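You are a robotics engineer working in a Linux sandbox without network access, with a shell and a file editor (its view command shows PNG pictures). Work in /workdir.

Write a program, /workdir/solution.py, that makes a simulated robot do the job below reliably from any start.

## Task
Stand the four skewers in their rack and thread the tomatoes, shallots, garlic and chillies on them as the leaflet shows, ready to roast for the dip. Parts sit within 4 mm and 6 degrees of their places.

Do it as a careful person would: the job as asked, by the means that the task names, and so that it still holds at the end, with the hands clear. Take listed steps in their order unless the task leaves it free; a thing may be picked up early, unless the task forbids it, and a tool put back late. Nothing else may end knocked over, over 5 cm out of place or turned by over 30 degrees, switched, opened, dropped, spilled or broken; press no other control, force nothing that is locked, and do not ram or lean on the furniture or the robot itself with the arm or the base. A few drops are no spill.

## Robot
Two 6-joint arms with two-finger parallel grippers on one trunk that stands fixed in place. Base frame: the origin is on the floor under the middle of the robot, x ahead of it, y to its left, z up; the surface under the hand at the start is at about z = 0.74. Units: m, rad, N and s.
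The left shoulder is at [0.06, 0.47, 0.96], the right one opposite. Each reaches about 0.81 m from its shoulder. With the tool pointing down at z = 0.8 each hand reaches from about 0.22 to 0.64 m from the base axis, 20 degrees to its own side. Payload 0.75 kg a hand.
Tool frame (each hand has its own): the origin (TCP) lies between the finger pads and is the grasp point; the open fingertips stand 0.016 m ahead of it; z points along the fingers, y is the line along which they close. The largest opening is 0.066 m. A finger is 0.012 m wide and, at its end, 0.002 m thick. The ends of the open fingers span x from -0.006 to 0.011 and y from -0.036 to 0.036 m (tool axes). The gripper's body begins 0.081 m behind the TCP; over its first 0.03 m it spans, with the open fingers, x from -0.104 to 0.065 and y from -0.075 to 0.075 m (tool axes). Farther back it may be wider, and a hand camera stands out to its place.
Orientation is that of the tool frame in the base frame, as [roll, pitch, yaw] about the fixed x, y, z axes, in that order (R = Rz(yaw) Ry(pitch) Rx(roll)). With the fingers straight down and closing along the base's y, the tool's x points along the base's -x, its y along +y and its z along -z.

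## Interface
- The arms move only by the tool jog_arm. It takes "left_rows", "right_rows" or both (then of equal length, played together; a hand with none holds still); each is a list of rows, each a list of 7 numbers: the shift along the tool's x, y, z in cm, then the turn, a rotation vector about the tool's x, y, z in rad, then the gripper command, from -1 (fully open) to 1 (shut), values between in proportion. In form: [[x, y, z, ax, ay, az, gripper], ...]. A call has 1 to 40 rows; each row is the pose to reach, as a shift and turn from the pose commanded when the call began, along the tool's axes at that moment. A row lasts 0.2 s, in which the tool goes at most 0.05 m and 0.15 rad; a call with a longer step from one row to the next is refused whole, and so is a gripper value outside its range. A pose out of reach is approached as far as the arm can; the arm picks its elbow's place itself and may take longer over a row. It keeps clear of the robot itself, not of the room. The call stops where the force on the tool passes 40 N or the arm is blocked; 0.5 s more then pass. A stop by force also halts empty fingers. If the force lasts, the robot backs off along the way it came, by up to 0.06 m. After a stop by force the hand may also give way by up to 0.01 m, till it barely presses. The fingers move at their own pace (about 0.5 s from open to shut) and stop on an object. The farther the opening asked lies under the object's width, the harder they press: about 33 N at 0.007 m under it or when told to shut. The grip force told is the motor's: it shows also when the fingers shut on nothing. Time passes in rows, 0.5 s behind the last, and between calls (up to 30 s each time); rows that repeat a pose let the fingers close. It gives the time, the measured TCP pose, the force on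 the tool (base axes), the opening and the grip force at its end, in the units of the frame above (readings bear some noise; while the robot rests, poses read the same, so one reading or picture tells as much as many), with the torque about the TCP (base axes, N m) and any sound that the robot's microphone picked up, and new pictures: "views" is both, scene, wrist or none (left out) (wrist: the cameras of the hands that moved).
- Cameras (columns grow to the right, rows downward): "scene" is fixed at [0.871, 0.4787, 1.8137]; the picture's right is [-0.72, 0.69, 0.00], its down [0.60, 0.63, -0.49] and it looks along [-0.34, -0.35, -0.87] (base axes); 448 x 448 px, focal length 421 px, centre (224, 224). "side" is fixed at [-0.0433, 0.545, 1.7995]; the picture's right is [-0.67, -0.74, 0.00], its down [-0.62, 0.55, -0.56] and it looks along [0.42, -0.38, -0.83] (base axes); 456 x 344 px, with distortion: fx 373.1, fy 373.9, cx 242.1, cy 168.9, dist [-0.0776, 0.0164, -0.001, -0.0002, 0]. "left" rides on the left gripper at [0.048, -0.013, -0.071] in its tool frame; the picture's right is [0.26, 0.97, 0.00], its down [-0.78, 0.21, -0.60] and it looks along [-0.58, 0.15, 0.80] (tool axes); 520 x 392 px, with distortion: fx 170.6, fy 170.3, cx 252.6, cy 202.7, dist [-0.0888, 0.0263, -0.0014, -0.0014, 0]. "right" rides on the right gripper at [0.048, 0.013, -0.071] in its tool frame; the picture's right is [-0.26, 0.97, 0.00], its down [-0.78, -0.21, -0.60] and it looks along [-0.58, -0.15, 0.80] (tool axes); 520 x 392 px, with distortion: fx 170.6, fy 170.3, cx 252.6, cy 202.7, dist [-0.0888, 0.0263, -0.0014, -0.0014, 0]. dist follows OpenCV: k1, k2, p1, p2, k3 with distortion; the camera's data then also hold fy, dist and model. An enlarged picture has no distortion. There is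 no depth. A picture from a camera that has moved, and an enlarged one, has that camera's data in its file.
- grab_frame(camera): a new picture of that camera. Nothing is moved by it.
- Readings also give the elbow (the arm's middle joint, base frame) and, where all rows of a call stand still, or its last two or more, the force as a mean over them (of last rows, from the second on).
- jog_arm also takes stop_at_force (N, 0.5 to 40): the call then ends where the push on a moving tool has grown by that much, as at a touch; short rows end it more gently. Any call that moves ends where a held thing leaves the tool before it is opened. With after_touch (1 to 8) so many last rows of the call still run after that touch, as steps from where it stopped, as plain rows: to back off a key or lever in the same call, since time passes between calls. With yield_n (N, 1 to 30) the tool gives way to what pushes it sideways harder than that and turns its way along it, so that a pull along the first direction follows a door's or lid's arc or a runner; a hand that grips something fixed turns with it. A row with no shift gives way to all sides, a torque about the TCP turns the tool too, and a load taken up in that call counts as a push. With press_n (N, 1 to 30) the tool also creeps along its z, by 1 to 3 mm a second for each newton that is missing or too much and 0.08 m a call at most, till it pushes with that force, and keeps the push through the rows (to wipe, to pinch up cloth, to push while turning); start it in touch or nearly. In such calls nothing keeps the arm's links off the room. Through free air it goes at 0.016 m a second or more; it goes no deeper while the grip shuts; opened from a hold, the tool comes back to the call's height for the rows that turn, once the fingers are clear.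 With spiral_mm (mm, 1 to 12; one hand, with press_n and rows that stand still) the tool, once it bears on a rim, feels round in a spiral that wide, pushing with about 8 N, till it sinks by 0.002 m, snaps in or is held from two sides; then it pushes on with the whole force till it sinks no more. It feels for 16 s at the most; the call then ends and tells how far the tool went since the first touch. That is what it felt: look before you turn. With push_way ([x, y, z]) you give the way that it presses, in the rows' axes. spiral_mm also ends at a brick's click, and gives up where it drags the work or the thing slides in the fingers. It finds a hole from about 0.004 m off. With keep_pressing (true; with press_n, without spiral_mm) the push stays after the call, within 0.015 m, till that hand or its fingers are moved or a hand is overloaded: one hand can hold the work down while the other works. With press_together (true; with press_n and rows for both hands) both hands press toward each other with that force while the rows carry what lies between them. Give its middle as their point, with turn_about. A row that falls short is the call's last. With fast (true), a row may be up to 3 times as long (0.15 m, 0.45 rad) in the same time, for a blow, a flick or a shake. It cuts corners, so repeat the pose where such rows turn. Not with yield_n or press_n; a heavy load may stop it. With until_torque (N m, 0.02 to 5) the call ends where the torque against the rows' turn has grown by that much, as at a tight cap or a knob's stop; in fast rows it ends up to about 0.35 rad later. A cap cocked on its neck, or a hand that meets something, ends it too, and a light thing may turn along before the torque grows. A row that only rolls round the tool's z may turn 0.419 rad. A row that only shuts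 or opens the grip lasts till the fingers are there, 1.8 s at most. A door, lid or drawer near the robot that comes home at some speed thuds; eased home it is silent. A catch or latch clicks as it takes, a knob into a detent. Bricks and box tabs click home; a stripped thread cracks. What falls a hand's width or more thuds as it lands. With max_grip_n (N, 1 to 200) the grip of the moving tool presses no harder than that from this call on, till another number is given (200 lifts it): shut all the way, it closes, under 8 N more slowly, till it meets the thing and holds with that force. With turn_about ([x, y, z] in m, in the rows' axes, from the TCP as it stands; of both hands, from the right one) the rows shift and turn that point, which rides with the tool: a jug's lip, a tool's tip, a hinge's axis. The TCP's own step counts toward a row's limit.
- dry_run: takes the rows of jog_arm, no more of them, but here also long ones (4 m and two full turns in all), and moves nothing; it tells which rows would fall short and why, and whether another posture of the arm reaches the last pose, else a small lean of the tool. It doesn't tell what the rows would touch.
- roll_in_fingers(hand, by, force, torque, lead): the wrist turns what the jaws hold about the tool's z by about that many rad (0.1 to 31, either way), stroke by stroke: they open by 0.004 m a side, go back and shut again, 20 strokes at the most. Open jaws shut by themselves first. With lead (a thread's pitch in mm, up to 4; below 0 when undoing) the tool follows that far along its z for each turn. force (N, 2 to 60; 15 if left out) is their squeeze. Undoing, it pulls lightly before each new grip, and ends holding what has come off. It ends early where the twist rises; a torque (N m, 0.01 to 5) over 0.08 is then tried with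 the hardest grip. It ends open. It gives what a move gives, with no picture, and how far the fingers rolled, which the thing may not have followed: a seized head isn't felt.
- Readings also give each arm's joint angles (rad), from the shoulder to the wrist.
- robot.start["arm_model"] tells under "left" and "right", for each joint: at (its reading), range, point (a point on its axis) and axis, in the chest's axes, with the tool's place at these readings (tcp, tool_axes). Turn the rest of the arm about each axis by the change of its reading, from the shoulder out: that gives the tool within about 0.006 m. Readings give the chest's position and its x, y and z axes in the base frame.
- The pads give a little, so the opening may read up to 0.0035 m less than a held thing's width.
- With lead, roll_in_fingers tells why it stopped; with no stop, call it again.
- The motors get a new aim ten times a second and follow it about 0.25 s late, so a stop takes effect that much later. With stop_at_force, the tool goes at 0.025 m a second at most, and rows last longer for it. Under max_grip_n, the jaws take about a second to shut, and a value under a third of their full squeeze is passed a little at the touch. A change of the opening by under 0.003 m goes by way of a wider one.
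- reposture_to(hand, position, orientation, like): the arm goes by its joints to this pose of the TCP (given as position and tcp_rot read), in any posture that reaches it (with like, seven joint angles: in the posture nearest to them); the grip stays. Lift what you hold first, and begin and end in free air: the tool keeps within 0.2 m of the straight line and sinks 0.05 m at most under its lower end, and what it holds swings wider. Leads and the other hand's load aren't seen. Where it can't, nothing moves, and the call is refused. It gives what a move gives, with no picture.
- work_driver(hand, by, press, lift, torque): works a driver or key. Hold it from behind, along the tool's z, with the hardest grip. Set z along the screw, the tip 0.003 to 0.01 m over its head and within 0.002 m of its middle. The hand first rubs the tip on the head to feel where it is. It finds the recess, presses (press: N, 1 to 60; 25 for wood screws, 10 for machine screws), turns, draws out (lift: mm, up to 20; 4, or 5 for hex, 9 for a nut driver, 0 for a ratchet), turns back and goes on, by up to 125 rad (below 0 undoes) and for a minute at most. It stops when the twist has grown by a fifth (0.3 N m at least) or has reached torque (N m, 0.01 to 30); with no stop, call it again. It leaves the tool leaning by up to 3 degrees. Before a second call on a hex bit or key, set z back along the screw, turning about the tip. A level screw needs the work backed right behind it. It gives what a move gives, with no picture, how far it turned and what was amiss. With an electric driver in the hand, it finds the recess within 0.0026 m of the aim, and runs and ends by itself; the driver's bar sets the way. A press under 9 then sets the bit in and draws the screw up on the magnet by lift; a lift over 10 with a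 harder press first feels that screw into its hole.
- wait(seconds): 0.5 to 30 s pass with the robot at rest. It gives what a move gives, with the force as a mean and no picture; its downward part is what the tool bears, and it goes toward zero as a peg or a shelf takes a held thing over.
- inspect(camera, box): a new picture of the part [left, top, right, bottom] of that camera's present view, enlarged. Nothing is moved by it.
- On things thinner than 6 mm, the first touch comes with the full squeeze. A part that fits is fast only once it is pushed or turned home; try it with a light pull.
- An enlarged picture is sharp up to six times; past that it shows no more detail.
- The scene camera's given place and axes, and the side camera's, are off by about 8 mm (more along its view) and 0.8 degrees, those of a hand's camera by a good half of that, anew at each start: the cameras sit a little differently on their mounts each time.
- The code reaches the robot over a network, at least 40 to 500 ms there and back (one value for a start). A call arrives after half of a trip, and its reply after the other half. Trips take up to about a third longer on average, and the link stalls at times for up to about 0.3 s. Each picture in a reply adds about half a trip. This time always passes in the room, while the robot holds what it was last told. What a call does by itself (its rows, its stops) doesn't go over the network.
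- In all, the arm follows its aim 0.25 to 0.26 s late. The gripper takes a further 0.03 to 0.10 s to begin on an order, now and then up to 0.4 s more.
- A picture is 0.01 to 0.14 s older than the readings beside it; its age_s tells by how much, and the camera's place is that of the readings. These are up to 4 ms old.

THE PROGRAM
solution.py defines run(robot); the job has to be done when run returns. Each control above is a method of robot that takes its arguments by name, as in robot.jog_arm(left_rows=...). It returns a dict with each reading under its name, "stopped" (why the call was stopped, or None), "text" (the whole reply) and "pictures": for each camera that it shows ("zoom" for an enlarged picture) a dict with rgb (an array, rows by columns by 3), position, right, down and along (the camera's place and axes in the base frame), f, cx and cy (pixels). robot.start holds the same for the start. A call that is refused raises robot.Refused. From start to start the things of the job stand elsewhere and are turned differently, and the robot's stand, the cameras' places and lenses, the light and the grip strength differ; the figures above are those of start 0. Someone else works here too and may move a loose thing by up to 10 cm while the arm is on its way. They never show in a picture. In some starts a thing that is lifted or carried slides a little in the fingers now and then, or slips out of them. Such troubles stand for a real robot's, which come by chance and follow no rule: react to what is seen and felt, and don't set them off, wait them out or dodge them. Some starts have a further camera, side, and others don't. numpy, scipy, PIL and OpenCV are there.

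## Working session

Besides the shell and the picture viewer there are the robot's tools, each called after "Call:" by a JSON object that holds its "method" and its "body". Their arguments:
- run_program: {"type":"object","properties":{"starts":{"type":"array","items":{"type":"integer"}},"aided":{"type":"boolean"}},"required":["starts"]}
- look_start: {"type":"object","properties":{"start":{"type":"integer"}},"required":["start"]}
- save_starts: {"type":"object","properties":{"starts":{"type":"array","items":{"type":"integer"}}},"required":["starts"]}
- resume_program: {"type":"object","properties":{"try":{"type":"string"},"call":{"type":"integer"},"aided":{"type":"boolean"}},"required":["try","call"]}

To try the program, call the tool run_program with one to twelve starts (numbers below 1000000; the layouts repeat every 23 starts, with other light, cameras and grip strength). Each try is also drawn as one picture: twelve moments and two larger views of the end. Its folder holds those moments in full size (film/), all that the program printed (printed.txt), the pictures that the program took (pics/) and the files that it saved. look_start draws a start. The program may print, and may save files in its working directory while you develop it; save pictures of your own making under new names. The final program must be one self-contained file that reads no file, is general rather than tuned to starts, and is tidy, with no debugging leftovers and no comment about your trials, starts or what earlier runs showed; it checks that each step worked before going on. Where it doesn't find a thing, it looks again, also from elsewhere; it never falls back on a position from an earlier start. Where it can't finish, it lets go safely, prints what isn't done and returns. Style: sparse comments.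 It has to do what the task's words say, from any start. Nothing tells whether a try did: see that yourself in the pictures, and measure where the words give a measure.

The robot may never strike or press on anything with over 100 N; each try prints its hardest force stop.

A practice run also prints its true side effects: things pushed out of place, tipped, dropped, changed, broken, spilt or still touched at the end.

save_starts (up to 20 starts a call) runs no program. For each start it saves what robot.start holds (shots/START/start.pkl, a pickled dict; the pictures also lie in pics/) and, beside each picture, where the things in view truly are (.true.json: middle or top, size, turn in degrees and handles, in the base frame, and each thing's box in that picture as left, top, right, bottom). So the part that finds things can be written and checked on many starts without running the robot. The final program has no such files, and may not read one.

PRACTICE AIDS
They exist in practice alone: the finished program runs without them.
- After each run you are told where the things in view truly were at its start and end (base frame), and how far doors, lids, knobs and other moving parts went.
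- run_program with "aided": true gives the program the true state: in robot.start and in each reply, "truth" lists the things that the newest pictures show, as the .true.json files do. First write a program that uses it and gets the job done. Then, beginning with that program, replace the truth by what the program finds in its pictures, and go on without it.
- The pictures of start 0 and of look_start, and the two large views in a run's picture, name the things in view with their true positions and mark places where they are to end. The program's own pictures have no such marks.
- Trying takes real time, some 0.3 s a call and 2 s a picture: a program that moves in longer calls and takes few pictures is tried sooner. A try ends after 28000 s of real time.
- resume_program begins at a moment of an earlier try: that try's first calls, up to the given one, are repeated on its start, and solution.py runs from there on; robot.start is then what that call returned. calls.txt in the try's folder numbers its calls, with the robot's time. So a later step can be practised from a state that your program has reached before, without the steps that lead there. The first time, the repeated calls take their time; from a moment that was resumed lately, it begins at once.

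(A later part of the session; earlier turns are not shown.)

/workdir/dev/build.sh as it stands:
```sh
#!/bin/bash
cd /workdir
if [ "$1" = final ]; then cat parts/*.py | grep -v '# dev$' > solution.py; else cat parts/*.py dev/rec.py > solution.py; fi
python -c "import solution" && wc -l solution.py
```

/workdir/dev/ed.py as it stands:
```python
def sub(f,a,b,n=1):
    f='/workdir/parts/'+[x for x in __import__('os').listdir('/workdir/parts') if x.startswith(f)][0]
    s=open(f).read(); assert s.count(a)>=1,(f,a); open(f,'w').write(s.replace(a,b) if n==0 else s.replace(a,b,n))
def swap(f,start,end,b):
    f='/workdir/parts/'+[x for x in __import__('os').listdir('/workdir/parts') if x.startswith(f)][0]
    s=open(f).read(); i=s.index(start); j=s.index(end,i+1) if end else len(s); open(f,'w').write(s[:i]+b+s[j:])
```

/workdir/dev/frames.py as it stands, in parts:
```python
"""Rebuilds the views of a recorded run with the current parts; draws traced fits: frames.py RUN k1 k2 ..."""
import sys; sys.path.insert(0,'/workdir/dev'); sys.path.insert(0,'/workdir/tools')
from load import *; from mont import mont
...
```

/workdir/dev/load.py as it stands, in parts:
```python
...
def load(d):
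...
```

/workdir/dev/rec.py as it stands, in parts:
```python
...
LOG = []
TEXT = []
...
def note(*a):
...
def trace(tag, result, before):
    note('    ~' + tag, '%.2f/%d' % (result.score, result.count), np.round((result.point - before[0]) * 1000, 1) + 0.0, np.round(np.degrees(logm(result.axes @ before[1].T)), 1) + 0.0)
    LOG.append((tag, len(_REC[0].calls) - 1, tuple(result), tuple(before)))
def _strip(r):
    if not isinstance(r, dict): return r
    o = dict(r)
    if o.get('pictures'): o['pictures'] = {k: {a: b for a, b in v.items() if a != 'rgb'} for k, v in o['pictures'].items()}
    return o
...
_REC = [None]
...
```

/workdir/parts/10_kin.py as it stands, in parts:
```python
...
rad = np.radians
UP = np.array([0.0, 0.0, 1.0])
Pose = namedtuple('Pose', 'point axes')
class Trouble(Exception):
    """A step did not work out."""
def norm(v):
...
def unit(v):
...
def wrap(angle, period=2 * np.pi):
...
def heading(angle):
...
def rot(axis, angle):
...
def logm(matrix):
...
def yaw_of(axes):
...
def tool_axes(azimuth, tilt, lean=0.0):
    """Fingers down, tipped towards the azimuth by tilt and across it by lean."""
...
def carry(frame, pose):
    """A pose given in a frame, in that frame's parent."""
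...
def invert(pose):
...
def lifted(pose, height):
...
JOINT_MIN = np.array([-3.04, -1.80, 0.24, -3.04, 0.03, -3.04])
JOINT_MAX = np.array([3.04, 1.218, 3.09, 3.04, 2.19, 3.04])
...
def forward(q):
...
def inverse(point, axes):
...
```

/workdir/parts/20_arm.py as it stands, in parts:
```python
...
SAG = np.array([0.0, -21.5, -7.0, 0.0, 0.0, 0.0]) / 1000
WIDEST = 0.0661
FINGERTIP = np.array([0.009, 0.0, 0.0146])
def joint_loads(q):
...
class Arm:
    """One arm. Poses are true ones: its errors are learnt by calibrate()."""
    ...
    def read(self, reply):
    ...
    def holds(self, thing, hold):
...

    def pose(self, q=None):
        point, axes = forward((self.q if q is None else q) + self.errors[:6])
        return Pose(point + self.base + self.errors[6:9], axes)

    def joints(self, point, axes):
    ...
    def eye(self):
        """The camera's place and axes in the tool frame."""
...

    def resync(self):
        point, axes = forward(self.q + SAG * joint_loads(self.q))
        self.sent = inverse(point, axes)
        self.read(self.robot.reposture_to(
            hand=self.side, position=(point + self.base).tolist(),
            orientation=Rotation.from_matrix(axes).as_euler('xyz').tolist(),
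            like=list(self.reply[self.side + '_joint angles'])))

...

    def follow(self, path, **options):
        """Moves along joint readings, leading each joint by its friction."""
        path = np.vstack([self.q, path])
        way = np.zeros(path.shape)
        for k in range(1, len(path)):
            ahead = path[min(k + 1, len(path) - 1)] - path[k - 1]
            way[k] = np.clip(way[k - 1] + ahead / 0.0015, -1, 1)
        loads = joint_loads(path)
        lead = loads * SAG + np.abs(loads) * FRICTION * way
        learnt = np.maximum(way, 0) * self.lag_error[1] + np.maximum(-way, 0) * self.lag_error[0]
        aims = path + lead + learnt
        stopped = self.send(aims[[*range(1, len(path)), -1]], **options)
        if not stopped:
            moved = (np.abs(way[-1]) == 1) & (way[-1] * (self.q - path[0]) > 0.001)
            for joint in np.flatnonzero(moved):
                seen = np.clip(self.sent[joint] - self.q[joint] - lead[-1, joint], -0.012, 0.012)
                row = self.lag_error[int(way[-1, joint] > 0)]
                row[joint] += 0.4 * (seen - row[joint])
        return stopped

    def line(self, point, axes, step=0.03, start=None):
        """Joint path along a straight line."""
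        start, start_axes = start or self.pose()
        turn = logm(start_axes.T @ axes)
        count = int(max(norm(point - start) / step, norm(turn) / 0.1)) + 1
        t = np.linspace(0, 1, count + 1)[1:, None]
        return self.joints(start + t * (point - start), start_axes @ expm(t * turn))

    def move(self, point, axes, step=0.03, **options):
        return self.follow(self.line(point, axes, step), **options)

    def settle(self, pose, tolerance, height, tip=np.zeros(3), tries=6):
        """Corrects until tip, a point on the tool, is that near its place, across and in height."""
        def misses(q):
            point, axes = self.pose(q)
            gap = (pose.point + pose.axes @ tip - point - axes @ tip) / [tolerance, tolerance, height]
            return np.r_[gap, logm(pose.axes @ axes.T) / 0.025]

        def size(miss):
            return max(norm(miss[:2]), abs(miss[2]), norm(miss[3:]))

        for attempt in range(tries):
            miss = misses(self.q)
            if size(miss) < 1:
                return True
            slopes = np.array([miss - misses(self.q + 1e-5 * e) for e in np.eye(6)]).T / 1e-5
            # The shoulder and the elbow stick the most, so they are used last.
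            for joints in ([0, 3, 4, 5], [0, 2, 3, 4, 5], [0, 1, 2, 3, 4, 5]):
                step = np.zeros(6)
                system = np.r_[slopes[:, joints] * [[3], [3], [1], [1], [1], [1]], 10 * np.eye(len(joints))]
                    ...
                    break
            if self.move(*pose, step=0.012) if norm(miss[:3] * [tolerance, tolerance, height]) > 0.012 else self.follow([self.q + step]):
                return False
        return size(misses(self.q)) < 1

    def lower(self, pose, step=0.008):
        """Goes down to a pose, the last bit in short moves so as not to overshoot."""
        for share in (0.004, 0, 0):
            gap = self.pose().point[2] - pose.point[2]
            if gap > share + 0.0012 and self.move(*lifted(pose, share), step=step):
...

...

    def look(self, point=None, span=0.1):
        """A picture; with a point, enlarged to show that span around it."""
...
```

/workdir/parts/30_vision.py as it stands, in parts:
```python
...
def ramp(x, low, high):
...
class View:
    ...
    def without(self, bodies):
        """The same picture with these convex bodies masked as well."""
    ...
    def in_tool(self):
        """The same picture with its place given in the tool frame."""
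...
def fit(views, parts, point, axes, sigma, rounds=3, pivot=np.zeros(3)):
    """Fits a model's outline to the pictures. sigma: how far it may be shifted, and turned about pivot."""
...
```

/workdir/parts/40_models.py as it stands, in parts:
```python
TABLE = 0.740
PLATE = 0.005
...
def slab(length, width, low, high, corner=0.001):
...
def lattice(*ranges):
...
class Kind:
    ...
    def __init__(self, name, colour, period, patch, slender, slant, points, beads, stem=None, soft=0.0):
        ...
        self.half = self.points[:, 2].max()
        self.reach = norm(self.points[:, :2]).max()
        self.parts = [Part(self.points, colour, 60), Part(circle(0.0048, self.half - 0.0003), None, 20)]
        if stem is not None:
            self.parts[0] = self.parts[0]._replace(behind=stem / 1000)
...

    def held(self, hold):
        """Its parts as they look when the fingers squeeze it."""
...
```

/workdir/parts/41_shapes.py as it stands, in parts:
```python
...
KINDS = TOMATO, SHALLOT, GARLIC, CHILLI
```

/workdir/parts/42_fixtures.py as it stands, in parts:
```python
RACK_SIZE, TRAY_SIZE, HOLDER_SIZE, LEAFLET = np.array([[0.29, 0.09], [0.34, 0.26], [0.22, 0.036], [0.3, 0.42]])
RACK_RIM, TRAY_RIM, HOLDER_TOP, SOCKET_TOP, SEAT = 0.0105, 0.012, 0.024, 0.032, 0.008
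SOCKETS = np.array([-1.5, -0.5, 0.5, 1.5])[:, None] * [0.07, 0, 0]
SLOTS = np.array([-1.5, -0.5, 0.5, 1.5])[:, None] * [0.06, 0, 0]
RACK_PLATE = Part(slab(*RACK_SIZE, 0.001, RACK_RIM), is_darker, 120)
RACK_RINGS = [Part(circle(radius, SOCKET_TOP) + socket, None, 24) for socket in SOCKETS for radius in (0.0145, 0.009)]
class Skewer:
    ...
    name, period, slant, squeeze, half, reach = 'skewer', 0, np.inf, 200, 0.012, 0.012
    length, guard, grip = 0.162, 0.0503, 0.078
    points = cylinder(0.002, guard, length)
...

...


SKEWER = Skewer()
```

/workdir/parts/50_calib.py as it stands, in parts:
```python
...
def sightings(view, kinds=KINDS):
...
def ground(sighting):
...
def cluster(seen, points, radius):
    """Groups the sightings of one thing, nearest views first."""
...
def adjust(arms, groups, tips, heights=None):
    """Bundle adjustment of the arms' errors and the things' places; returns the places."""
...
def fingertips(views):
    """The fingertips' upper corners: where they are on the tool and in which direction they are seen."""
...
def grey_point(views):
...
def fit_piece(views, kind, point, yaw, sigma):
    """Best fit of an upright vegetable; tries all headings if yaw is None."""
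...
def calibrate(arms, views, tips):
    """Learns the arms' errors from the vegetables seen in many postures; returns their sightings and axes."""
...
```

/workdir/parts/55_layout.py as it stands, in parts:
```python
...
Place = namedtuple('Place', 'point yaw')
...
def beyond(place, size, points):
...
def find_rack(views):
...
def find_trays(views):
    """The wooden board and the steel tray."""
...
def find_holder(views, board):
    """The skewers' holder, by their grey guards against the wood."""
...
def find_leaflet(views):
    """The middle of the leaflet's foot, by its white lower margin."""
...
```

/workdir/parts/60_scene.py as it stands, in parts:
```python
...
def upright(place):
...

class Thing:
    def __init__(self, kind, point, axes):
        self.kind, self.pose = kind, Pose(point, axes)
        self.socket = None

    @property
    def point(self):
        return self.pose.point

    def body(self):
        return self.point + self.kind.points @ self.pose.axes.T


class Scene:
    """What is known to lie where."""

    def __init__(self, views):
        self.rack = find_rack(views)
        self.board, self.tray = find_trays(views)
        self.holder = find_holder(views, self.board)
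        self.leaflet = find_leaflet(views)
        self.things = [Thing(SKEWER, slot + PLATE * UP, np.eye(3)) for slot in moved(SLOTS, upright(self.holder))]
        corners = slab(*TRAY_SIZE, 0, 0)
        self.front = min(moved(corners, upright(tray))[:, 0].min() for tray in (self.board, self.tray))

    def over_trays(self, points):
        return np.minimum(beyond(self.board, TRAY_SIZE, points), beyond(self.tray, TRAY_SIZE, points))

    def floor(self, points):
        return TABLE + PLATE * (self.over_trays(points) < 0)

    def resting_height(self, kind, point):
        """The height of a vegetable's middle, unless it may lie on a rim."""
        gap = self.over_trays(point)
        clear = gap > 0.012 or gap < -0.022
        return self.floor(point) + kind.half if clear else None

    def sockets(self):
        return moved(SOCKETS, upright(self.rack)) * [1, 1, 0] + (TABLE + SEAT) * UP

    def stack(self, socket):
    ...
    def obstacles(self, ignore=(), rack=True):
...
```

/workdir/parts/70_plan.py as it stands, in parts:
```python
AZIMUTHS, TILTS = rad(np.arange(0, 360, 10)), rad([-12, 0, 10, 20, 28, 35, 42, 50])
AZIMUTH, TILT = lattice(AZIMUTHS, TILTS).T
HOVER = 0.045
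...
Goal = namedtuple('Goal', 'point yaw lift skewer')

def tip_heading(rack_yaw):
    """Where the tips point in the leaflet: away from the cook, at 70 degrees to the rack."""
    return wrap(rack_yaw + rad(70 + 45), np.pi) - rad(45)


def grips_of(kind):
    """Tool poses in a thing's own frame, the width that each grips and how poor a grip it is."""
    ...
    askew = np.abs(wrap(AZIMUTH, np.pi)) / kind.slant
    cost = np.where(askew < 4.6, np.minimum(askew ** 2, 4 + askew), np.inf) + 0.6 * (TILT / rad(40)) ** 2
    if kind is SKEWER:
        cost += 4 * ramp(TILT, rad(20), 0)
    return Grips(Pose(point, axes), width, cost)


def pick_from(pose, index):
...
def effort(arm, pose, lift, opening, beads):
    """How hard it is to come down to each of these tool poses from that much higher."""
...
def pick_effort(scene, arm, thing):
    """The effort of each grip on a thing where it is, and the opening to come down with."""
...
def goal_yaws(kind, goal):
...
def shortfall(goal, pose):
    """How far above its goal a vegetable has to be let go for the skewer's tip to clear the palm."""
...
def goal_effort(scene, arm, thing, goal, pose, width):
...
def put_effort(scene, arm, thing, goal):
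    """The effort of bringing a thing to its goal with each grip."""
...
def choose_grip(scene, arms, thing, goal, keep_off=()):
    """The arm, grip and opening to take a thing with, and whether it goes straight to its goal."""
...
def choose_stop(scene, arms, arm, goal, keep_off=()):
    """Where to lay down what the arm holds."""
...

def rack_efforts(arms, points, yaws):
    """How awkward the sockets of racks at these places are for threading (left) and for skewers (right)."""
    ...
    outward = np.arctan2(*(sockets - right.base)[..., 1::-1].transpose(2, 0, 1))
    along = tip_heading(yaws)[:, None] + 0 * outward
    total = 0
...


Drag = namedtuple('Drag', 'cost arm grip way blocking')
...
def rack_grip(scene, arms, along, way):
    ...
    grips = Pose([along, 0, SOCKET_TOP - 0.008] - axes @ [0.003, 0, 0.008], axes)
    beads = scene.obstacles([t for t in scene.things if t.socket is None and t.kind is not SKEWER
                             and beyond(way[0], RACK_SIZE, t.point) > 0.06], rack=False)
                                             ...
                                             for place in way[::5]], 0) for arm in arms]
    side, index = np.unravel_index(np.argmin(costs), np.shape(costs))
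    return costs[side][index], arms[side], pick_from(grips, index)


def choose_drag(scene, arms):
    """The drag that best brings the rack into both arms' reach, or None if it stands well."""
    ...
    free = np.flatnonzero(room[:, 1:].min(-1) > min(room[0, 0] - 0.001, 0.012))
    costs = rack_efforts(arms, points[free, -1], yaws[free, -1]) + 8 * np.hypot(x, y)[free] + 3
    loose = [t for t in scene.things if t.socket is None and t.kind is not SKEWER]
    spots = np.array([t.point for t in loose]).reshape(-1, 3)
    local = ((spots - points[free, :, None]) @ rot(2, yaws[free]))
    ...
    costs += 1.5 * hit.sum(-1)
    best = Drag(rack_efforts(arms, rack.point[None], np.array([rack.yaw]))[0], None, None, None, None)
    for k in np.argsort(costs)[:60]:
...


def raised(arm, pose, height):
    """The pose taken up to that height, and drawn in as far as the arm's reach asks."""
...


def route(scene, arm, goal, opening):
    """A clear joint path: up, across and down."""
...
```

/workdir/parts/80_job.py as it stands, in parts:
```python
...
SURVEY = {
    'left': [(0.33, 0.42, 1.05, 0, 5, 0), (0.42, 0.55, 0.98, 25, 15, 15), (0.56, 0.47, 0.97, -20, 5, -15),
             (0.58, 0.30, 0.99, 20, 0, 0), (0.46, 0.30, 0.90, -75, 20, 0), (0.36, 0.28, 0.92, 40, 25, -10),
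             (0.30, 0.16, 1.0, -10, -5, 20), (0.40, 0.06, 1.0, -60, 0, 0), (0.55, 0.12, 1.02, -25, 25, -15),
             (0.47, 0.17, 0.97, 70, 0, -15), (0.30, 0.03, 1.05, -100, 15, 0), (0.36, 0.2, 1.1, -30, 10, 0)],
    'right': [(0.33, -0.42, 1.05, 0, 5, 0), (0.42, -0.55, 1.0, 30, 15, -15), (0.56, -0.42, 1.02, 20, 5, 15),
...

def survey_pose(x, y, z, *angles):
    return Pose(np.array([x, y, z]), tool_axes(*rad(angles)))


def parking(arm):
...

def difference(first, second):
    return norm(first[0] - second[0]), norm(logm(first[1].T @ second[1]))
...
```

```bash
cd /workdir; cp -r parts tmp/parts_013; cat > tmp/edit1.py <<'EOF'
import sys; sys.path.insert(0,'/workdir/dev')
from ed import *
swap('20','    def resync(self):','    def follow(self','''    def slack(self):
        """The aim that puts no push on the joints, so that they don't creep."""
        return self.q + SAG * joint_loads(self.q)

    def resync(self):
        """Makes the robot's command a known one again."""
        point, axes = forward(self.slack())
        self.sent = inverse(point, axes)
        try:
            self.read(self.robot.reposture_to(
                hand=self.side, position=(point + self.base).tolist(),
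                orientation=Rotation.from_matrix(axes).as_euler('xyz').tolist(),
                like=list(self.reply[self.side + '_joint angles'])))
        except self.robot.Refused:
            self.sent = self.q.copy()

    def send(self, aims, **options):
        """Plays joint aims as rows."""
        path = [self.sent]
        for aim in np.clip(aims, JOINT_MIN, JOINT_MAX):
            (a, b), (first, second) = forward(np.array([path[-1], aim]))
            count = int(max(norm(b - a) / 0.042, norm(logm(first.T @ second)) / 0.135)) + 1
            path.extend(np.linspace(path[-1], aim, count + 1)[1:])
        grip = float(np.clip(1 - 2 * self.opening / WIDEST, -1, 1))
        for k in range(0, len(path) - 1, 40):
            part = np.array(path[k:k + 41])
            points, axes = forward(part)
            rows = np.c_[100 * (points[1:] - points[0]) @ axes[0], logm(axes[0].T @ axes[1:]),
                         np.full(len(part) - 1, grip)]
            self.read(self.robot.jog_arm(**{self.side + '_rows': rows.tolist()}, **options))
            self.sent = part[-1]
            stopped = self.reply['stopped']
            slipped = self.load and ('left the tool' in (stopped or '') or self.width < self.load.kind.thinnest)
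            if slipped:
                self.lose()
            if stopped:
                self.resync()
            if stopped or slipped:
                raise Trouble(stopped or 'the %s hand lost its load' % self.side)

''')
swap('20','        stopped = self.send(aims','    def line(','''        self.send(aims[[*range(1, len(path)), -1]], **options)
        moved = (np.abs(way[-1]) == 1) & (way[-1] * (self.q - path[0]) > 0.001)
        for joint in np.flatnonzero(moved):
            seen = np.clip(self.sent[joint] - self.q[joint] - lead[-1, joint], -0.012, 0.012)
            row = self.lag_error[int(way[-1, joint] > 0)]
            row[joint] += 0.4 * (seen - row[joint])

''')
sub('20','        return self.follow(self.line(point, axes, step), **options)','        self.follow(self.line(point, axes, step), **options)')
sub('20','''            if self.move(*pose, step=0.012) if norm(miss[:3] * [tolerance, tolerance, height]) > 0.012 else self.follow([self.q + step]):
                return False
''','''            if norm(miss[:3] * [tolerance, tolerance, height]) > 0.012:
                self.move(*pose, step=0.012)
            else:
                self.follow([self.q + step])
''')
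swap('20','            gap = self.pose().point[2] - pose.point[2]','    def look(','''            if self.pose().point[2] - pose.point[2] > share + 0.0012:
                self.move(*lifted(pose, share), step=step)
        return self.pose().point[2] - pose.point[2]

    def set_opening(self, opening, **options):
        self.opening = min(opening, WIDEST)
        self.send([self.slack()] * (3 if opening else 6), **options)

''')
sub('20','''    def pose(self, q=None):''','''    def lose(self):
        self.load.lost = True
        self.holds(None, None)

    def pose(self, q=None):''')
sub('40',"        self.reach = norm(self.points[:, :2]).max()\n","        self.reach = norm(self.points[:, :2]).max()\n        self.thinnest = 1.4 * self.half\n")
sub('42',"    length, guard, grip = 0.162, 0.0503, 0.078","    length, guard, grip, thinnest = 0.162, 0.0503, 0.078, 0.0008")

swap('60','class Thing:','    def over_trays','''class Thing:
    def __init__(self, kind, point, axes):
        self.kind, self.pose = kind, Pose(point, axes)
        self.socket = None
        self.lost = self.askew = False
        self.mendings = 0

    @property
    def point(self):
        return self.pose.point

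    def body(self):
        return self.point + self.kind.points @ self.pose.axes.T


class Scene:
    """What is known to lie where."""

    def __init__(self, views):
        self.things = []
        self.rack = find_rack(views)
        self.leaflet = find_leaflet(views)
        self.find_fixtures(views)

    def find_fixtures(self, views):
        self.shift_rack(find_rack(views))
        self.board, self.tray = find_trays(views)
        corners = slab(*TRAY_SIZE, 0, 0)
        self.front = min(moved(corners, upright(tray))[:, 0].min() for tray in (self.board, self.tray))
        if sum(t.kind is SKEWER for t in self.mounted()) < len(SOCKETS):
            self.holder = find_holder(views, self.board)

    def shift_rack(self, place):
        """Notes the rack's new place; whatever stands on it goes with it."""
        yaw = tip_heading(place.yaw) - TIP_ANGLE
        if self.mounted():
            yaw = self.rack.yaw + wrap(place.yaw - self.rack.yaw, np.pi)
        place = Place(place.point * [1, 1, 0] + TABLE * UP, yaw)
        motion = carry(upright(place), invert(upright(self.rack)))
        for thing in self.mounted():
            thing.pose = carry(motion, thing.pose)
        self.rack = place

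    def mounted(self):
        return [t for t in self.things if t.socket is not None]

    def loose(self, *kinds):
        return [t for t in self.things if t.socket is None and t.kind in kinds]

''')
sub('60','class Thing:','''def tip_heading(rack_yaw):
    """Where the tips are to point; the rack looks the same from both sides, so away from the robot."""
    return wrap(rack_yaw + TIP_ANGLE + rad(45), np.pi) - rad(45)


class Thing:''')
sub('42',"RACK_PLATE =","TIP_ANGLE = rad(70)\nRACK_PLATE =")
swap('70','def tip_heading(','def grips_of','')
sub('70',"+ 0.6 * (TILT / rad(40)) ** 2\n    if kind is SKEWER:\n        cost += 4 * ramp(TILT, rad(20), 0)",
"+ 0.6 * (TILT / rad(40)) ** 2\n    cost += 4 * ramp(TILT, rad(20), 0) if kind is SKEWER else 3 * ramp(TILT, rad(36), rad(50))")
sub('70','def rack_efforts(arms, points, yaws):','def rack_efforts(scene, arms, points, yaws):')
sub('70','along = tip_heading(yaws)[:, None] + 0 * outward','along = (yaws + TIP_ANGLE if scene.mounted() else tip_heading(yaws))[:, None] + 0 * outward')
sub('70','rack_efforts(arms, points[free','rack_efforts(scene, arms, points[free')
sub('70','rack_efforts(arms, rack.point','rack_efforts(scene, arms, rack.point')
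swap('70',"    beads = scene.obstacles([t for t in scene.things if t.socket is None and t.kind is not SKEWER","    side, index =",'''    beads = scene.obstacles([t for t in scene.loose(*KINDS) if beyond(way[0], RACK_SIZE, t.point) > 0.06]
                            + scene.mounted(), rack=False)
    aboard = [moved(t.kind.beads, t.pose) for t in scene.mounted()]
    ends = [carry(upright(place), grips) for place in way[::5]]
    pull = unit(ends[-1].point - ends[0].point)
    cost = (TILT / rad(40)) ** 2 + 1.5 * (1 - (ends[1].axes[..., 1] * pull).sum(-1) ** 2)
    costs = [cost + np.max([effort(arm, end, HOVER, 0.05, np.concatenate([beads] + aboard * (end is ends[0])))
                            for end in ends], 0) for arm in arms]
''')
sub('70',"    loose = [t for t in scene.things if t.socket is None and t.kind is not SKEWER]\n","    loose = scene.loose(*KINDS)\n")
sub('70',"    best = Drag(rack_efforts(scene, arms, rack.point[None], np.array([rack.yaw]))[0], None, None, None, None)",
"    as_is = rack_efforts(scene, arms, rack.point[None], np.array([rack.yaw]))[0]\n    best = Drag(as_is - 6 * bool(scene.mounted()), None, None, None, None)")
sub('70','def raised(arm','''def vantage(scene, arm, point, distance, near):
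    """A pose from which the camera looks steeply down on a point, not far from the joint angles near."""
    axes = tool_axes(*lattice(AZIMUTHS, rad([-45, -32, -20, -10, 0, 15, 30, 45])).T)
    pose = Pose(point - distance * axes[..., 2], axes)
    steep = -unit(axes @ (distance * UP - arm.eye()[0]))[:, 2]
    cost = (effort(arm, pose, 0, WIDEST, scene.obstacles([arm.load])) + 8 * (1 - steep)
            + 0.5 * norm(arm.joints(*pose) - near))
    if not np.isfinite(cost.min()):
        raise Trouble('a place is out of sight of the %s hand' % arm.side)
    return pick_from(pose, cost.argmin())


def raised(arm''')

swap('80','def difference(',None,'''def tip_of(skewer):
    return skewer.point + SKEWER.length * skewer.pose.axes[:, 2]


def turn_between(first, second):
    return norm(logm(first.T @ second))


class Cook:
    """The two arms, and what they can see and do."""

    def __init__(self, robot):
        self.arms = [Arm(robot, side) for side in ('left', 'right')]
        self.scene = self.active = None
        self.safe_height = 0.0
        self.rack_seen = self.scene_seen = True

    # Moving about

    def travel(self, arm, pose, opening=None):
        if self.active not in (None, arm):
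            self.park(self.active)
        self.active, self.safe_height = arm, pose.point[2]
        if opening is not None:
            arm.opening = min(opening, WIDEST)
        if self.scene:
            arm.follow(route(self.scene, arm, pose, max(arm.opening, arm.width)))
        else:
            arm.follow(np.linspace(arm.q, arm.joints(*pose), 4)[1:])

    def park(self, arm):
        self.travel(arm, parking(arm))
        self.active = None

    def rise(self, arm):
        arm.move(*lifted(arm.pose(), max(self.safe_height - arm.pose().point[2], 0.005)), step=0.015)

    def release(self, arm):
        arm.holds(None, None)
        arm.set_opening(arm.width + 0.014)
        self.rise(arm)

    def look_from_above(self, arm, point, distance, near=None):
        pose = vantage(self.scene, arm, point, distance, arm.q if near is None else arm.joints(*near))
        self.travel(arm, pose, None if arm.load else WIDEST)

    # Taking stock

    def tour(self, arm, lowest, shift):
        views, close = [], []
        for k, pose in enumerate(SURVEY[arm.side]):
            pose = survey_pose(*pose)
            self.travel(arm, raised(arm, Pose(pose.point + shift, pose.axes), lowest), None if arm.load else WIDEST)
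            views.append(arm.look())
            if k % 3 == 0 and not self.scene:
                close.append(arm.look(carry(arm.pose(), (FINGERTIP, np.eye(3))).point, 0.08))
        return views, close

    def survey(self, shift):
        """Calibrates the arms and finds everything."""
        for arm in self.arms:
            arm.resync()
        self.park(self.arms[1])
        views, tips = {}, {}
        for arm in self.arms:
            views[arm], close = self.tour(arm, 0, shift)
            arm.white, tips[arm] = grey_point(views[arm]), fingertips(close)
        groups, axes = calibrate(self.arms, views, tips)
        places = adjust(self.arms, groups, tips)
        scene = Scene(sum(views.values(), []))
        kinds = [group[0].kind for group in groups]
        heights = [scene.resting_height(kind, place) for kind, place in zip(kinds, places)]
        places = adjust(self.arms, groups, tips, heights)
        scene.things += [Thing(SKEWER, slot + PLATE * UP, np.eye(3)) for slot in moved(SLOTS, upright(scene.holder))]
        scene.things += [Thing(kind, place, rot(2, yaw_of(a))) for kind, place, a in zip(kinds, places, axes)]
        self.scene, self.scene_seen = scene, all(kinds.count(kind) == len(SOCKETS) for kind in KINDS)
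        note('survey', [kinds.count(k) for k in KINDS], [len(t) for t in tips.values()])  # dev
        LOG.append(('cal', [a.errors.copy() for a in self.arms], [(t.kind.name, t.pose) for t in scene.things], scene.rack))  # dev

    def take_stock(self):
        """Finds the rack and all loose things afresh."""
        scene = self.scene
        shift = 0.02 * heading(self.arms[0].reply['clock'])
        views = [view for arm in self.arms for view in self.tour(arm, 0.98, shift)[0]]
        scene.find_fixtures(views)
        scene.things = scene.mounted() + [arm.load for arm in self.arms if arm.load]
        seen = [s for view in views for s in self.strays(view, KINDS)]
        for group in cluster(seen, np.array([ground(s) for s in seen]), 0.015):
            point = np.median([ground(s) for s in group[:4]], 0)
            result = fit_piece([s.view for s in group[:4]], group[0].kind, point, None, [0.003] * 3 + [0.01] * 3)
            if result.score > 0.4:
                scene.things.append(Thing(group[0].kind, *result[:2]))
        for slot in moved(SLOTS, upright(scene.holder)) + PLATE * UP:
            near = sorted(views, key=lambda view: norm(view.point - slot))[:4]
            result = fit(near, SKEWER.parts[:2], slot, np.eye(3), [0.003, 0.003, 0.001, 0.01, 0.01, 1e-4])
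            note('  slot', result.scores)  # dev
            if result.scores[1] > 0.5:
                scene.things.append(Thing(SKEWER, *result[:2]))
        self.rack_seen = self.scene_seen = True
        note('stock', [len(scene.loose(k)) for k in (SKEWER, *KINDS)])  # dev

    def strays(self, view, kinds):
        """Sightings that no known thing accounts for."""
        known = [t for t in self.scene.things if not t.lost and t.kind is not SKEWER]
        return [s for s in sightings(view, kinds)
                if all(norm(np.cross((t.point - view.point) @ view.axes, s.ray)) > 0.7 * t.kind.reach
                       for t in known if t.kind.colour is s.kind.colour)]

    def nearest_arm(self, point):
        return min(self.arms, key=lambda arm: norm(arm.base - point) - 0.1 * (arm is self.active) + bool(arm.load))

    def search(self, thing):
        """Looks round the place where a thing was last."""
        self.scene_seen = False
        if thing.kind is SKEWER:
            return
        last = thing.point * [1, 1, 0] + TABLE * UP
        arm = self.nearest_arm(last)
        for distance in (0.2, 0.28):
            self.look_from_above(arm, last, distance)
            seen = [ground(s) for s in self.strays(arm.look(), [thing.kind])]
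            if seen:
                thing.pose = Pose(min(seen, key=lambda point: norm(point - last)), np.eye(3))
                thing.lost, self.scene_seen = False, True
                note('found', thing.kind.name, thing.point)  # dev
                return

    def search_rack(self):
        self.scene_seen = False
        arm = self.active or self.nearest_arm(self.scene.rack.point)
        views = []
        for offset in SOCKETS[[0, -1]]:
            self.look_from_above(arm, moved(offset[None], upright(self.scene.rack))[0] + 0.1 * UP, 0.17)
            views.append(arm.look())
        self.scene.shift_rack(find_rack(views))
        self.spot_rack(views)
        self.rack_seen = self.scene_seen = True

    # Measuring

    def masked(self, view, things):
        bodies = [t.body() for t in things]
        if view.arm.load:
            bodies.append(moved(view.arm.load.kind.points, carry(view.tool, view.arm.hold)))
        return view.without(bodies)

    def spot_rack(self, views):
        """Measures the rack; it has to be about where it was."""
        scene = self.scene
        old = upright(scene.rack)
        views = [self.masked(view, scene.mounted()) for view in views]
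        result = fit(views, [RACK_PLATE], *old, [0.005, 0.005, 0.0007, 0.002, 0.002, 0.05])
        rings = [ring for k, ring in enumerate(RACK_RINGS) if not scene.stack(k // 2)]
        result = fit(views, [RACK_PLATE] + rings, *result[:2], [0.001, 0.001, 0.0007, 0.002, 0.002, 0.005], 2)
        trace('rack', result, old)  # dev
        if result.scores[0] < 0.55 or result.count < 30:
            self.rack_seen = False
            raise Trouble('the rack is not where it was')
        scene.shift_rack(Place(result.point, yaw_of(result.axes)))

    def spot(self, views, thing):
        """Measures a thing that is to be picked up."""
        kind = thing.kind
        if kind is SKEWER:
            result = fit(views, kind.parts, *thing.pose, [0.003, 0.003, 0.0007, 0.02, 0.02, 1e-4])
        else:
            height = thing.socket is None and self.scene.resting_height(kind, thing.point)
            point = thing.point * [1, 1, 0] + height * UP if height else thing.point
            loose = [0.0007, 0.01, 0.01] if height else [0.002, 0.1, 0.1]
            result = fit_piece(views, kind, point, None, [0.003, 0.003, *loose, 1e-4])
            result = fit(views, kind.parts, *result[:2], [0.001, 0.001, *loose, 0.1 if kind.period else 1e-4], 2)
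            turn = yaw_of(result.axes) - yaw_of(thing.pose.axes)
            result = result._replace(axes=result.axes @ rot(2, wrap(turn, kind.period or 1e-9) - turn))
        trace('spot ' + kind.name, result, thing.pose)  # dev
        if result.score < 0.6 or result.count < 25:
            thing.lost = True
            raise Trouble('a %s is not where it was' % kind.name)
        thing.pose = Pose(*result[:2])
        audit(thing)  # dev

    def close_up(self, arm, thing):
        if thing.kind is SKEWER:
            return arm.look(thing.point + 0.075 * UP, 0.17)
        return arm.look(thing.point, 2 * thing.kind.reach + 0.035)

    def spot_load(self, arm):
        """Measures how the load sits in the fingers; returns how far that has changed."""
        kind, hold = arm.load.kind, arm.hold
        pivot = kind.grip * UP
        if kind is SKEWER:
            view, sigma = arm.look(arm.load.point + 0.04 * UP, 0.13), [0.0015, 0.0005, 0.0015, 0.01, 0.07, 1e-4]
        else:
            view, sigma = arm.look(arm.load.point, 2 * kind.reach + 0.03), [0.0012, 0.0007, 0.0012, 0.04, 0.07, 0.04]
        views = [view.in_tool()]
        result = fit(views, kind.held(hold), *hold, sigma, pivot=pivot)
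        if result.score < 0.85:
            across = np.arctan2(hold.axes[1, 0], hold.axes[1, 1])
            starts = [hold] + [Pose(hold.point, hold.axes @ rot(2, -wrap(across, np.pi)))] * (kind.period > 4)
            for start in starts:
                wide = fit(views, kind.held(start), *start, np.multiply(sigma, [3, 1, 3, 2, 3, 2]), 4, pivot)
                if wide.score > result.score + 0.05:
                    result = wide
        if kind.period < 4:
            spin = logm(hold.axes.T @ result.axes)[2]
            result = result._replace(axes=result.axes @ rot(2, -spin))
        trace('load ' + kind.name, result, hold)  # dev
        if result.score < 0.65 or result.count < 15:
            raise Trouble('the %s does not sit well in the fingers' % kind.name)
        arm.holds(arm.load, Pose(*result[:2]))
        audit(arm.load)  # dev
        return norm(result.point - hold.point) + 0.015 * turn_between(result.axes, hold.axes)

    def spot_skewer(self, views, socket):
        """Measures the bare part of a skewer in the rack."""
        skewer, *pieces = self.scene.stack(socket)
        views = [self.masked(view, pieces) for view in views]
        parts, foot = SKEWER.parts[2 if pieces else 1:], self.scene.sockets()[socket]
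        result = fit(views, parts, foot, np.eye(3), [0.0012, 0.0012, 0.0007, 0.012, 0.012, 1e-4])
        leaning = fit(views, parts, foot, np.eye(3), [0.0012, 0.0012, 0.0007, 0.045, 0.045, 1e-4], 4)
        result = leaning if leaning.score > result.score + 0.05 else result
        trace('skewer', result, (foot, np.eye(3)))  # dev
        if result.score < 0.6 or result.count < 10:
            raise Trouble('a skewer is not seen in its socket')
        skewer.pose = Pose(*result[:2])
        audit(skewer)  # dev

    def review(self, arm, socket):
        """Checks that the topmost thing of a socket sits as the leaflet shows."""
        scene = self.scene
        *below, top = scene.stack(socket)
        middle = scene.sockets()[socket] + (0.125 if below else 0.1) * UP
        views = [arm.look(middle, 0.12 if below else 0.16)]
        self.look_from_above(arm, top.point * [1, 1, 0] + 0.87 * UP, 0.08)
        views.append(arm.look(top.point if below else middle, 0.1))
        self.spot_rack([arm.look()])
        if below:
            kind, goal = top.kind, self.goal(top.kind, socket)
            yaw = goal.yaw + wrap(yaw_of(top.pose.axes) - goal.yaw, kind.period or 2 * np.pi)
            sigma = [0.002, 0.002, 0.002, 0.03, 0.03, 0.1 if kind.period else 1e-4]
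            result = fit(views, kind.parts, goal.point, rot(2, yaw), sigma)
            if result.score < 0.75:
                wide = fit_piece(views, kind, goal.point, None, [0.005, 0.005, 0.003, 0.04, 0.04, 1e-4])
                result = max(result, wide, key=lambda f: f.score)
            trace('on ' + kind.name, result, upright((goal.point, yaw)))  # dev
            if result.score < 0.55:
                top.socket, top.lost = None, True
                raise Trouble('a %s is not on its skewer' % kind.name)
            top.pose = Pose(*result[:2])
            audit(top)  # dev
            turn = wrap(yaw_of(result.axes) - goal.yaw, kind.period or 1e-9)
            top.askew = norm(result.point - goal.point) > 0.0033 or abs(turn) > rad(3.5)
            note('  review', kind.name, (result.point - goal.point) * 1000, np.degrees(turn), top.askew)  # dev
        try:
            self.spot_skewer(views, socket)
        except Trouble:
            if not below:
                top.socket, top.lost = None, True
                raise

    # Handling

    def goal(self, kind, socket):
        foot = self.scene.sockets()[socket]
        if kind is SKEWER:
            return Goal(foot, 0.0, HOVER, None)
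        below = SKEWER.guard + sum(2 * other.half for other in KINDS[:KINDS.index(kind)])
        return Goal(foot + (below + kind.half) * UP, self.scene.rack.yaw + TIP_ANGLE,
                    SKEWER.length + 0.014 - below, self.scene.stack(socket)[0])

    def take(self, arm, thing, index, opening):
        """Grips a thing and lifts it; False if it lies otherwise than planned."""
        kind, planned = thing.kind, thing.pose
        grips = grips_of(kind)
        grip = pick_from(grips.pose, index)
        lift = HOVER if thing.socket is None else self.goal(kind, thing.socket).lift
        views = []
        if kind is not SKEWER and thing.socket is None:
            self.look_from_above(arm, thing.point, 0.075, lifted(carry(planned, grip), lift))
            views.append(self.close_up(arm, thing))
            self.spot(views, thing)
        if norm(thing.point - planned.point) < 0.006 and turn_between(thing.pose.axes, planned.axes) < rad(10):
            self.travel(arm, lifted(carry(thing.pose, grip), lift), opening + 0.02)
            if thing.socket is not None:
                self.spot_rack([arm.look()])
            self.spot(views + [self.close_up(arm, thing)], thing)
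        if norm(thing.point - planned.point) > 0.008 or turn_between(thing.pose.axes, planned.axes) > rad(14):
            return False
        if self.safe_height - carry(thing.pose, grip).point[2] < 0:
            return False
        pose = carry(thing.pose, grip)
        arm.opening = min(opening, WIDEST)
        arm.move(*lifted(pose, kind.half + 0.015))
        arm.settle(lifted(pose, kind.half + 0.015), 0.002, 0.006, tries=3)
        left = arm.lower(pose)
        if left > 0.004:
            raise Trouble('the fingers did not get down to the ' + kind.name)
        arm.set_opening(0, max_grip_n=kind.squeeze)
        note('  shut', left * 1000, arm.width * 1000, grips.width[index] * 1000, (arm.pose().point - pose.point) * 1000)  # dev
        if not kind.thinnest < arm.width < grips.width[index] + 0.003:
            raise Trouble('the fingers missed the ' + kind.name)
        point, axes = carry(invert(arm.pose()), thing.pose)
        arm.holds(thing, Pose(point - [0, (point + kind.grip * axes[:, 2])[1], 0], axes))
        if thing.socket is None:
            self.rise(arm)
        else:
            arm.move(*lifted(arm.pose(), 0.004))
        self.spot_load(arm)
        return True

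    def tool_for(self, arm, point, yaw):
        return carry(upright((point, yaw)), invert(arm.hold))

    def easiest_yaw(self, arm, goal):
        yaws = goal_yaws(arm.load.kind, goal)
        costs = goal_effort(self.scene, arm, arm.load, goal, self.tool_for(arm, goal.point, yaws), arm.width)
        return yaws[costs.argmin()], costs.min()

    def lay_down(self, arm, goal):
        self.travel(arm, lifted(self.tool_for(arm, goal.point, goal.yaw), HOVER))
        self.spot_load(arm)
        arm.lower(self.tool_for(arm, goal.point, goal.yaw))
        self.release(arm)

    def aim(self, arm, end, point, yaw):
        """Brings the load, upright, with its lower end to a point."""
        for attempt in range(4):
            changed = self.spot_load(arm)
            if attempt and changed < 0.001:
                break
            on_tool = arm.hold.point + end * arm.hold.axes[:, 2]
            arm.settle(self.tool_for(arm, point - end * UP, yaw), 0.0012, 0.004, on_tool)
        miss = arm.load.point + end * arm.load.pose.axes[:, 2] - point
        note('  aimed', miss * 1000)  # dev
        if norm(miss[:2]) > 0.002:
            raise Trouble('the %s could not be lined up' % arm.load.kind.name)

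    def enter(self, arm, height):
        """Lowers the load to a height and checks that nothing held it up."""
        pose = lifted(arm.pose(), height - arm.load.point[2])
        arm.move(*pose, step=0.005)
        if arm.pose().point[2] - pose.point[2] > 0.003:
            arm.move(*pose, step=0.005)
        changed = self.spot_load(arm)
        note('  entered', (arm.pose().point - pose.point) * 1000, changed * 1000)  # dev
        if arm.load.point[2] - height > 0.004 or changed > 0.003:
            raise Trouble('the %s did not go in' % arm.load.kind.name)

    def stand_skewer(self, arm, socket):
        skewer, scene = arm.load, self.scene
        goal = self.goal(SKEWER, socket)
        yaw = self.easiest_yaw(arm, goal)[0]
        hover = lifted(self.tool_for(arm, goal.point, yaw), HOVER)
        self.travel(arm, raised(arm, hover, 0.96))
        views = [arm.look()]
        self.spot_rack(views)
        self.travel(arm, lifted(self.tool_for(arm, scene.sockets()[socket], yaw), HOVER))
        self.spot_rack([arm.look(), arm.look(scene.sockets()[socket] + 0.02 * UP, 0.12)])
        foot = scene.sockets()[socket]
        self.aim(arm, 0, foot + (SOCKET_TOP - SEAT + 0.008) * UP, yaw)
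        self.enter(arm, TABLE + SOCKET_TOP - 0.011)
        left = arm.lower(self.tool_for(arm, foot, yaw))
        note('  stood', (skewer.point - foot) * 1000)  # dev
        if left > 0.004:
            raise Trouble('the skewer did not go home')
        skewer.socket = socket
        self.release(arm)
        self.review(arm, socket)

    def thread(self, arm, socket):
        piece, kind = arm.load, arm.load.kind
        goal = self.goal(kind, socket)
        yaw = self.easiest_yaw(arm, goal)[0]
        hover = lifted(self.tool_for(arm, goal.point, yaw), goal.lift)
        aside = unit(hover.axes[:, 1] * [1, 1, 0]) * np.sign(arm.eye()[0][1])
        self.travel(arm, raised(arm, Pose(hover.point + 0.035 * aside, hover.axes), hover.point[2] + 0.005))
        self.spot_rack([arm.look()])
        views = [arm.look(goal.skewer.point + 0.125 * UP, 0.11)]
        goal = self.goal(kind, socket)
        yaw += wrap(goal.yaw - yaw, kind.period or 1e-9)
        self.travel(arm, lifted(self.tool_for(arm, goal.point, yaw), goal.lift))
        views.append(arm.look(goal.skewer.point + 0.125 * UP, 0.11))
        self.spot_skewer(views, socket)
        tip = tip_of(goal.skewer)
        self.aim(arm, -kind.half, tip + 0.007 * UP, yaw)
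        self.enter(arm, tip[2] + kind.half - 0.014)
        self.seat(arm, socket, yaw)

    def seat(self, arm, socket, yaw):
        """Slides the load down its skewer, which that also sets upright."""
        piece = arm.load
        goal = self.goal(piece.kind, socket)
        piece.socket = socket
        pose = self.tool_for(arm, goal.point, yaw)
        pose = lifted(pose, shortfall(goal, pose))
        arm.move(*lifted(pose, 0.005), step=0.01)
        arm.settle(lifted(pose, 0.004), 0.0012, 0.004, arm.hold.point, tries=3)
        left = arm.lower(pose)
        note('  down', shortfall(goal, self.tool_for(arm, goal.point, yaw)) * 1000, (arm.pose().point - pose.point) * 1000, np.degrees(logm(arm.pose().axes @ pose.axes.T)))  # dev
        if left > 0.006:
            raise Trouble('the %s did not slide down' % piece.kind.name)
        self.release(arm)
        piece.pose = upright((goal.point, yaw))
        self.review(arm, socket)

    def draw_rack(self, drag):
        scene, arm, grip = self.scene, drag.arm, drag.grip
        self.travel(arm, lifted(carry(upright(scene.rack), grip), HOVER + 0.02), 0.05)
        self.spot_rack([arm.look()])
        if norm(scene.rack.point - drag.way[0].point) > 0.01 or abs(scene.rack.yaw - drag.way[0].yaw) > 0.1:
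            return
        pose = carry(upright(scene.rack), grip)
        arm.move(*lifted(pose, 0.03))
        arm.settle(lifted(pose, 0.03), 0.002, 0.006, tries=3)
        arm.lower(pose)
        self.rack_seen = False
        arm.set_opening(0, max_grip_n=200)
        note('  rack grip', arm.side, grip.point, arm.width * 1000)  # dev
        if not 0.022 < arm.width < 0.032:
            raise Trouble('the fingers missed the rack')
        way = np.array([arm.joints(*carry(upright(place), grip)) for place in drag.way])
        try:
            arm.follow(np.linspace(way[:-1], way[1:], 3)[1:].swapaxes(0, 1).reshape(-1, 6))
            arm.follow([2 * way[-1] - arm.q])
        finally:
            point, axes = carry(arm.pose(), invert(grip))
            scene.shift_rack(Place(point, yaw_of(axes)))
        note('  drawn', (arm.pose().point - arm.pose(way[-1]).point) * 1000)  # dev
        self.release(arm)


class Job(Cook):
    """The steps of the leaflet, in their order."""

    def __init__(self, robot):
        super().__init__(robot)
        self.errand = self.good_rack = None
        self.searches = 0
        self.unchecked = set(range(len(SOCKETS)))

    def fetch(self, thing, socket, keep_off=()):
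        """Takes up a thing for a socket or, with no socket, to clear the rack's way."""
        goal = None if socket is None else self.goal(thing.kind, socket)
        arm, index, opening, direct, cost = choose_grip(self.scene, self.arms, thing, goal, keep_off)
        note(thing.kind.name, thing.point, socket, arm.side, np.degrees([AZIMUTH[index], TILT[index]]), direct, cost, arm.reply['clock'])  # dev
        self.errand = Errand(socket, cost + 6 if direct else 0, keep_off)
        if self.take(arm, thing, index, opening) and thing.socket is not None:
            yaw = yaw_of(thing.pose.axes)
            turn = wrap(goal.yaw - yaw, thing.kind.period or 1e-9)
            if direct and abs(turn) < rad(30):
                return self.seat(arm, socket, yaw + turn)
            self.rise(arm)
            thing.socket = None

    def deliver(self, arm):
        kind = arm.load.kind
        socket, limit, keep_off = self.errand
        goal = None if socket is None else self.goal(kind, socket)
        self.errand = Errand(socket, limit - 1.5, keep_off)
        if kind is SKEWER:
            costs = {k: self.easiest_yaw(arm, self.goal(kind, k))[1] + 5 * (k != socket) for k in self.open_sockets(kind)}
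            self.stand_skewer(arm, min(costs, key=costs.get))
        elif goal and self.easiest_yaw(arm, goal)[1] < limit:
            self.thread(arm, socket)
        else:
            self.lay_down(arm, choose_stop(self.scene, self.arms, arm, goal, keep_off))

    def open_sockets(self, kind):
        return [k for k in range(len(SOCKETS)) if len(self.scene.stack(k)) == (SKEWER, *KINDS).index(kind)]

    def next_pair(self, kind):
        """The loose thing and the open socket to do next."""
        scene = self.scene
        sockets, things = self.open_sockets(kind), scene.loose(kind)
        if kind is SKEWER:
            sockets = [max(sockets, key=lambda k: norm(scene.sockets()[k] - self.arms[1].base))]
        picks = np.array([[pick_effort(scene, arm, t)[0] for arm in self.arms] for t in things])
        puts = np.array([[put_effort(scene, arm, things[0], self.goal(kind, k)) for arm in self.arms] for k in sockets])
        costs = np.minimum((picks[:, None] + puts).min((2, 3)), np.minimum(picks.min((1, 2)), 99)[:, None] + 6)
        rows, columns = linear_sum_assignment(costs)
        best = costs[rows, columns].argmin()
        return things[rows[best]], sockets[columns[best]]

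    def place_rack(self):
        """One step towards a rack that both arms can work at; False if it stands well."""
        rack, good = self.scene.rack, self.good_rack
        if good and norm(rack.point - good.point) + 0.1 * abs(rack.yaw - good.yaw) < 0.012:
            return False
        drag = choose_drag(self.scene, self.arms)
        if not drag:
            self.good_rack = rack
            return False
        note('rack', rack.point, np.degrees(rack.yaw), drag.way[-1].point, np.degrees(drag.way[-1].yaw), len(drag.blocking))  # dev
        if drag.blocking:
            self.fetch(drag.blocking[0], None, drag.way)
        else:
            self.draw_rack(drag)
        return True

    def advance(self):
        """Does the next thing that is due; False when nothing is."""
        scene = self.scene
        lost = [t for t in scene.things if t.lost]
        askew = [t for t in scene.mounted() if t.askew and t.mendings < 3 and t is scene.stack(t.socket)[-1]]
        due = [kind for kind in (SKEWER, *KINDS) if self.open_sockets(kind)]
        at_hand = [kind for kind in due if scene.loose(kind)]
        if not self.scene_seen:
            self.take_stock()
        elif not self.rack_seen:
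            self.search_rack()
        elif self.active and self.active.load:
            self.deliver(self.active)
        elif lost:
            self.search(lost[0])
        elif askew:
            askew[0].mendings += 1
            self.fetch(askew[0], askew[0].socket)
        elif due and due[0] not in at_hand and self.searches < 2:
            self.searches += 1
            self.scene_seen = False
        elif at_hand:
            if not self.place_rack():
                self.fetch(*self.next_pair(at_hand[0]))
        else:
            return False
        return True

    def back_off(self):
        """After a mishap: gets the hand clear and finds out whether it still holds its load."""
        arm = self.active
        if not arm.load:
            arm.set_opening(max(arm.opening, arm.width + 0.014))
        self.rise(arm)
        if arm.load:
            arm.load.socket = None

    def run(self):
        self.survey(np.zeros(3))
        mishaps = 0
        for _ in range(200):
            try:
                if not self.advance():
                    break
            except Trouble as trouble:
                note('TROUBLE', trouble)  # dev
                mishaps += 1
                if mishaps > 14:
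                    raise
                self.back_off()
        self.park(self.active)
        print('mounted', len(self.scene.mounted()), 'askew', sum(t.askew for t in self.scene.things), 'mishaps', mishaps)  # dev


def run(robot):
    Job(robot).run()
''')
sub('80',"def survey_pose","Errand = namedtuple('Errand', 'socket limit keep_off')\n\n\ndef survey_pose")
sub('80',"        if self.safe_height - carry(thing.pose, grip).point[2] < 0:\n            return False\n","")
sub('80',"""            self.spot(views, thing)
        if norm(thing.point - planned.point) < 0.006 and turn_between(thing.pose.axes, planned.axes) < rad(10):
            self.travel(arm, lifted(carry(thing.pose, grip), lift), opening + 0.02)
            if thing.socket is not None:
                self.spot_rack([arm.look()])
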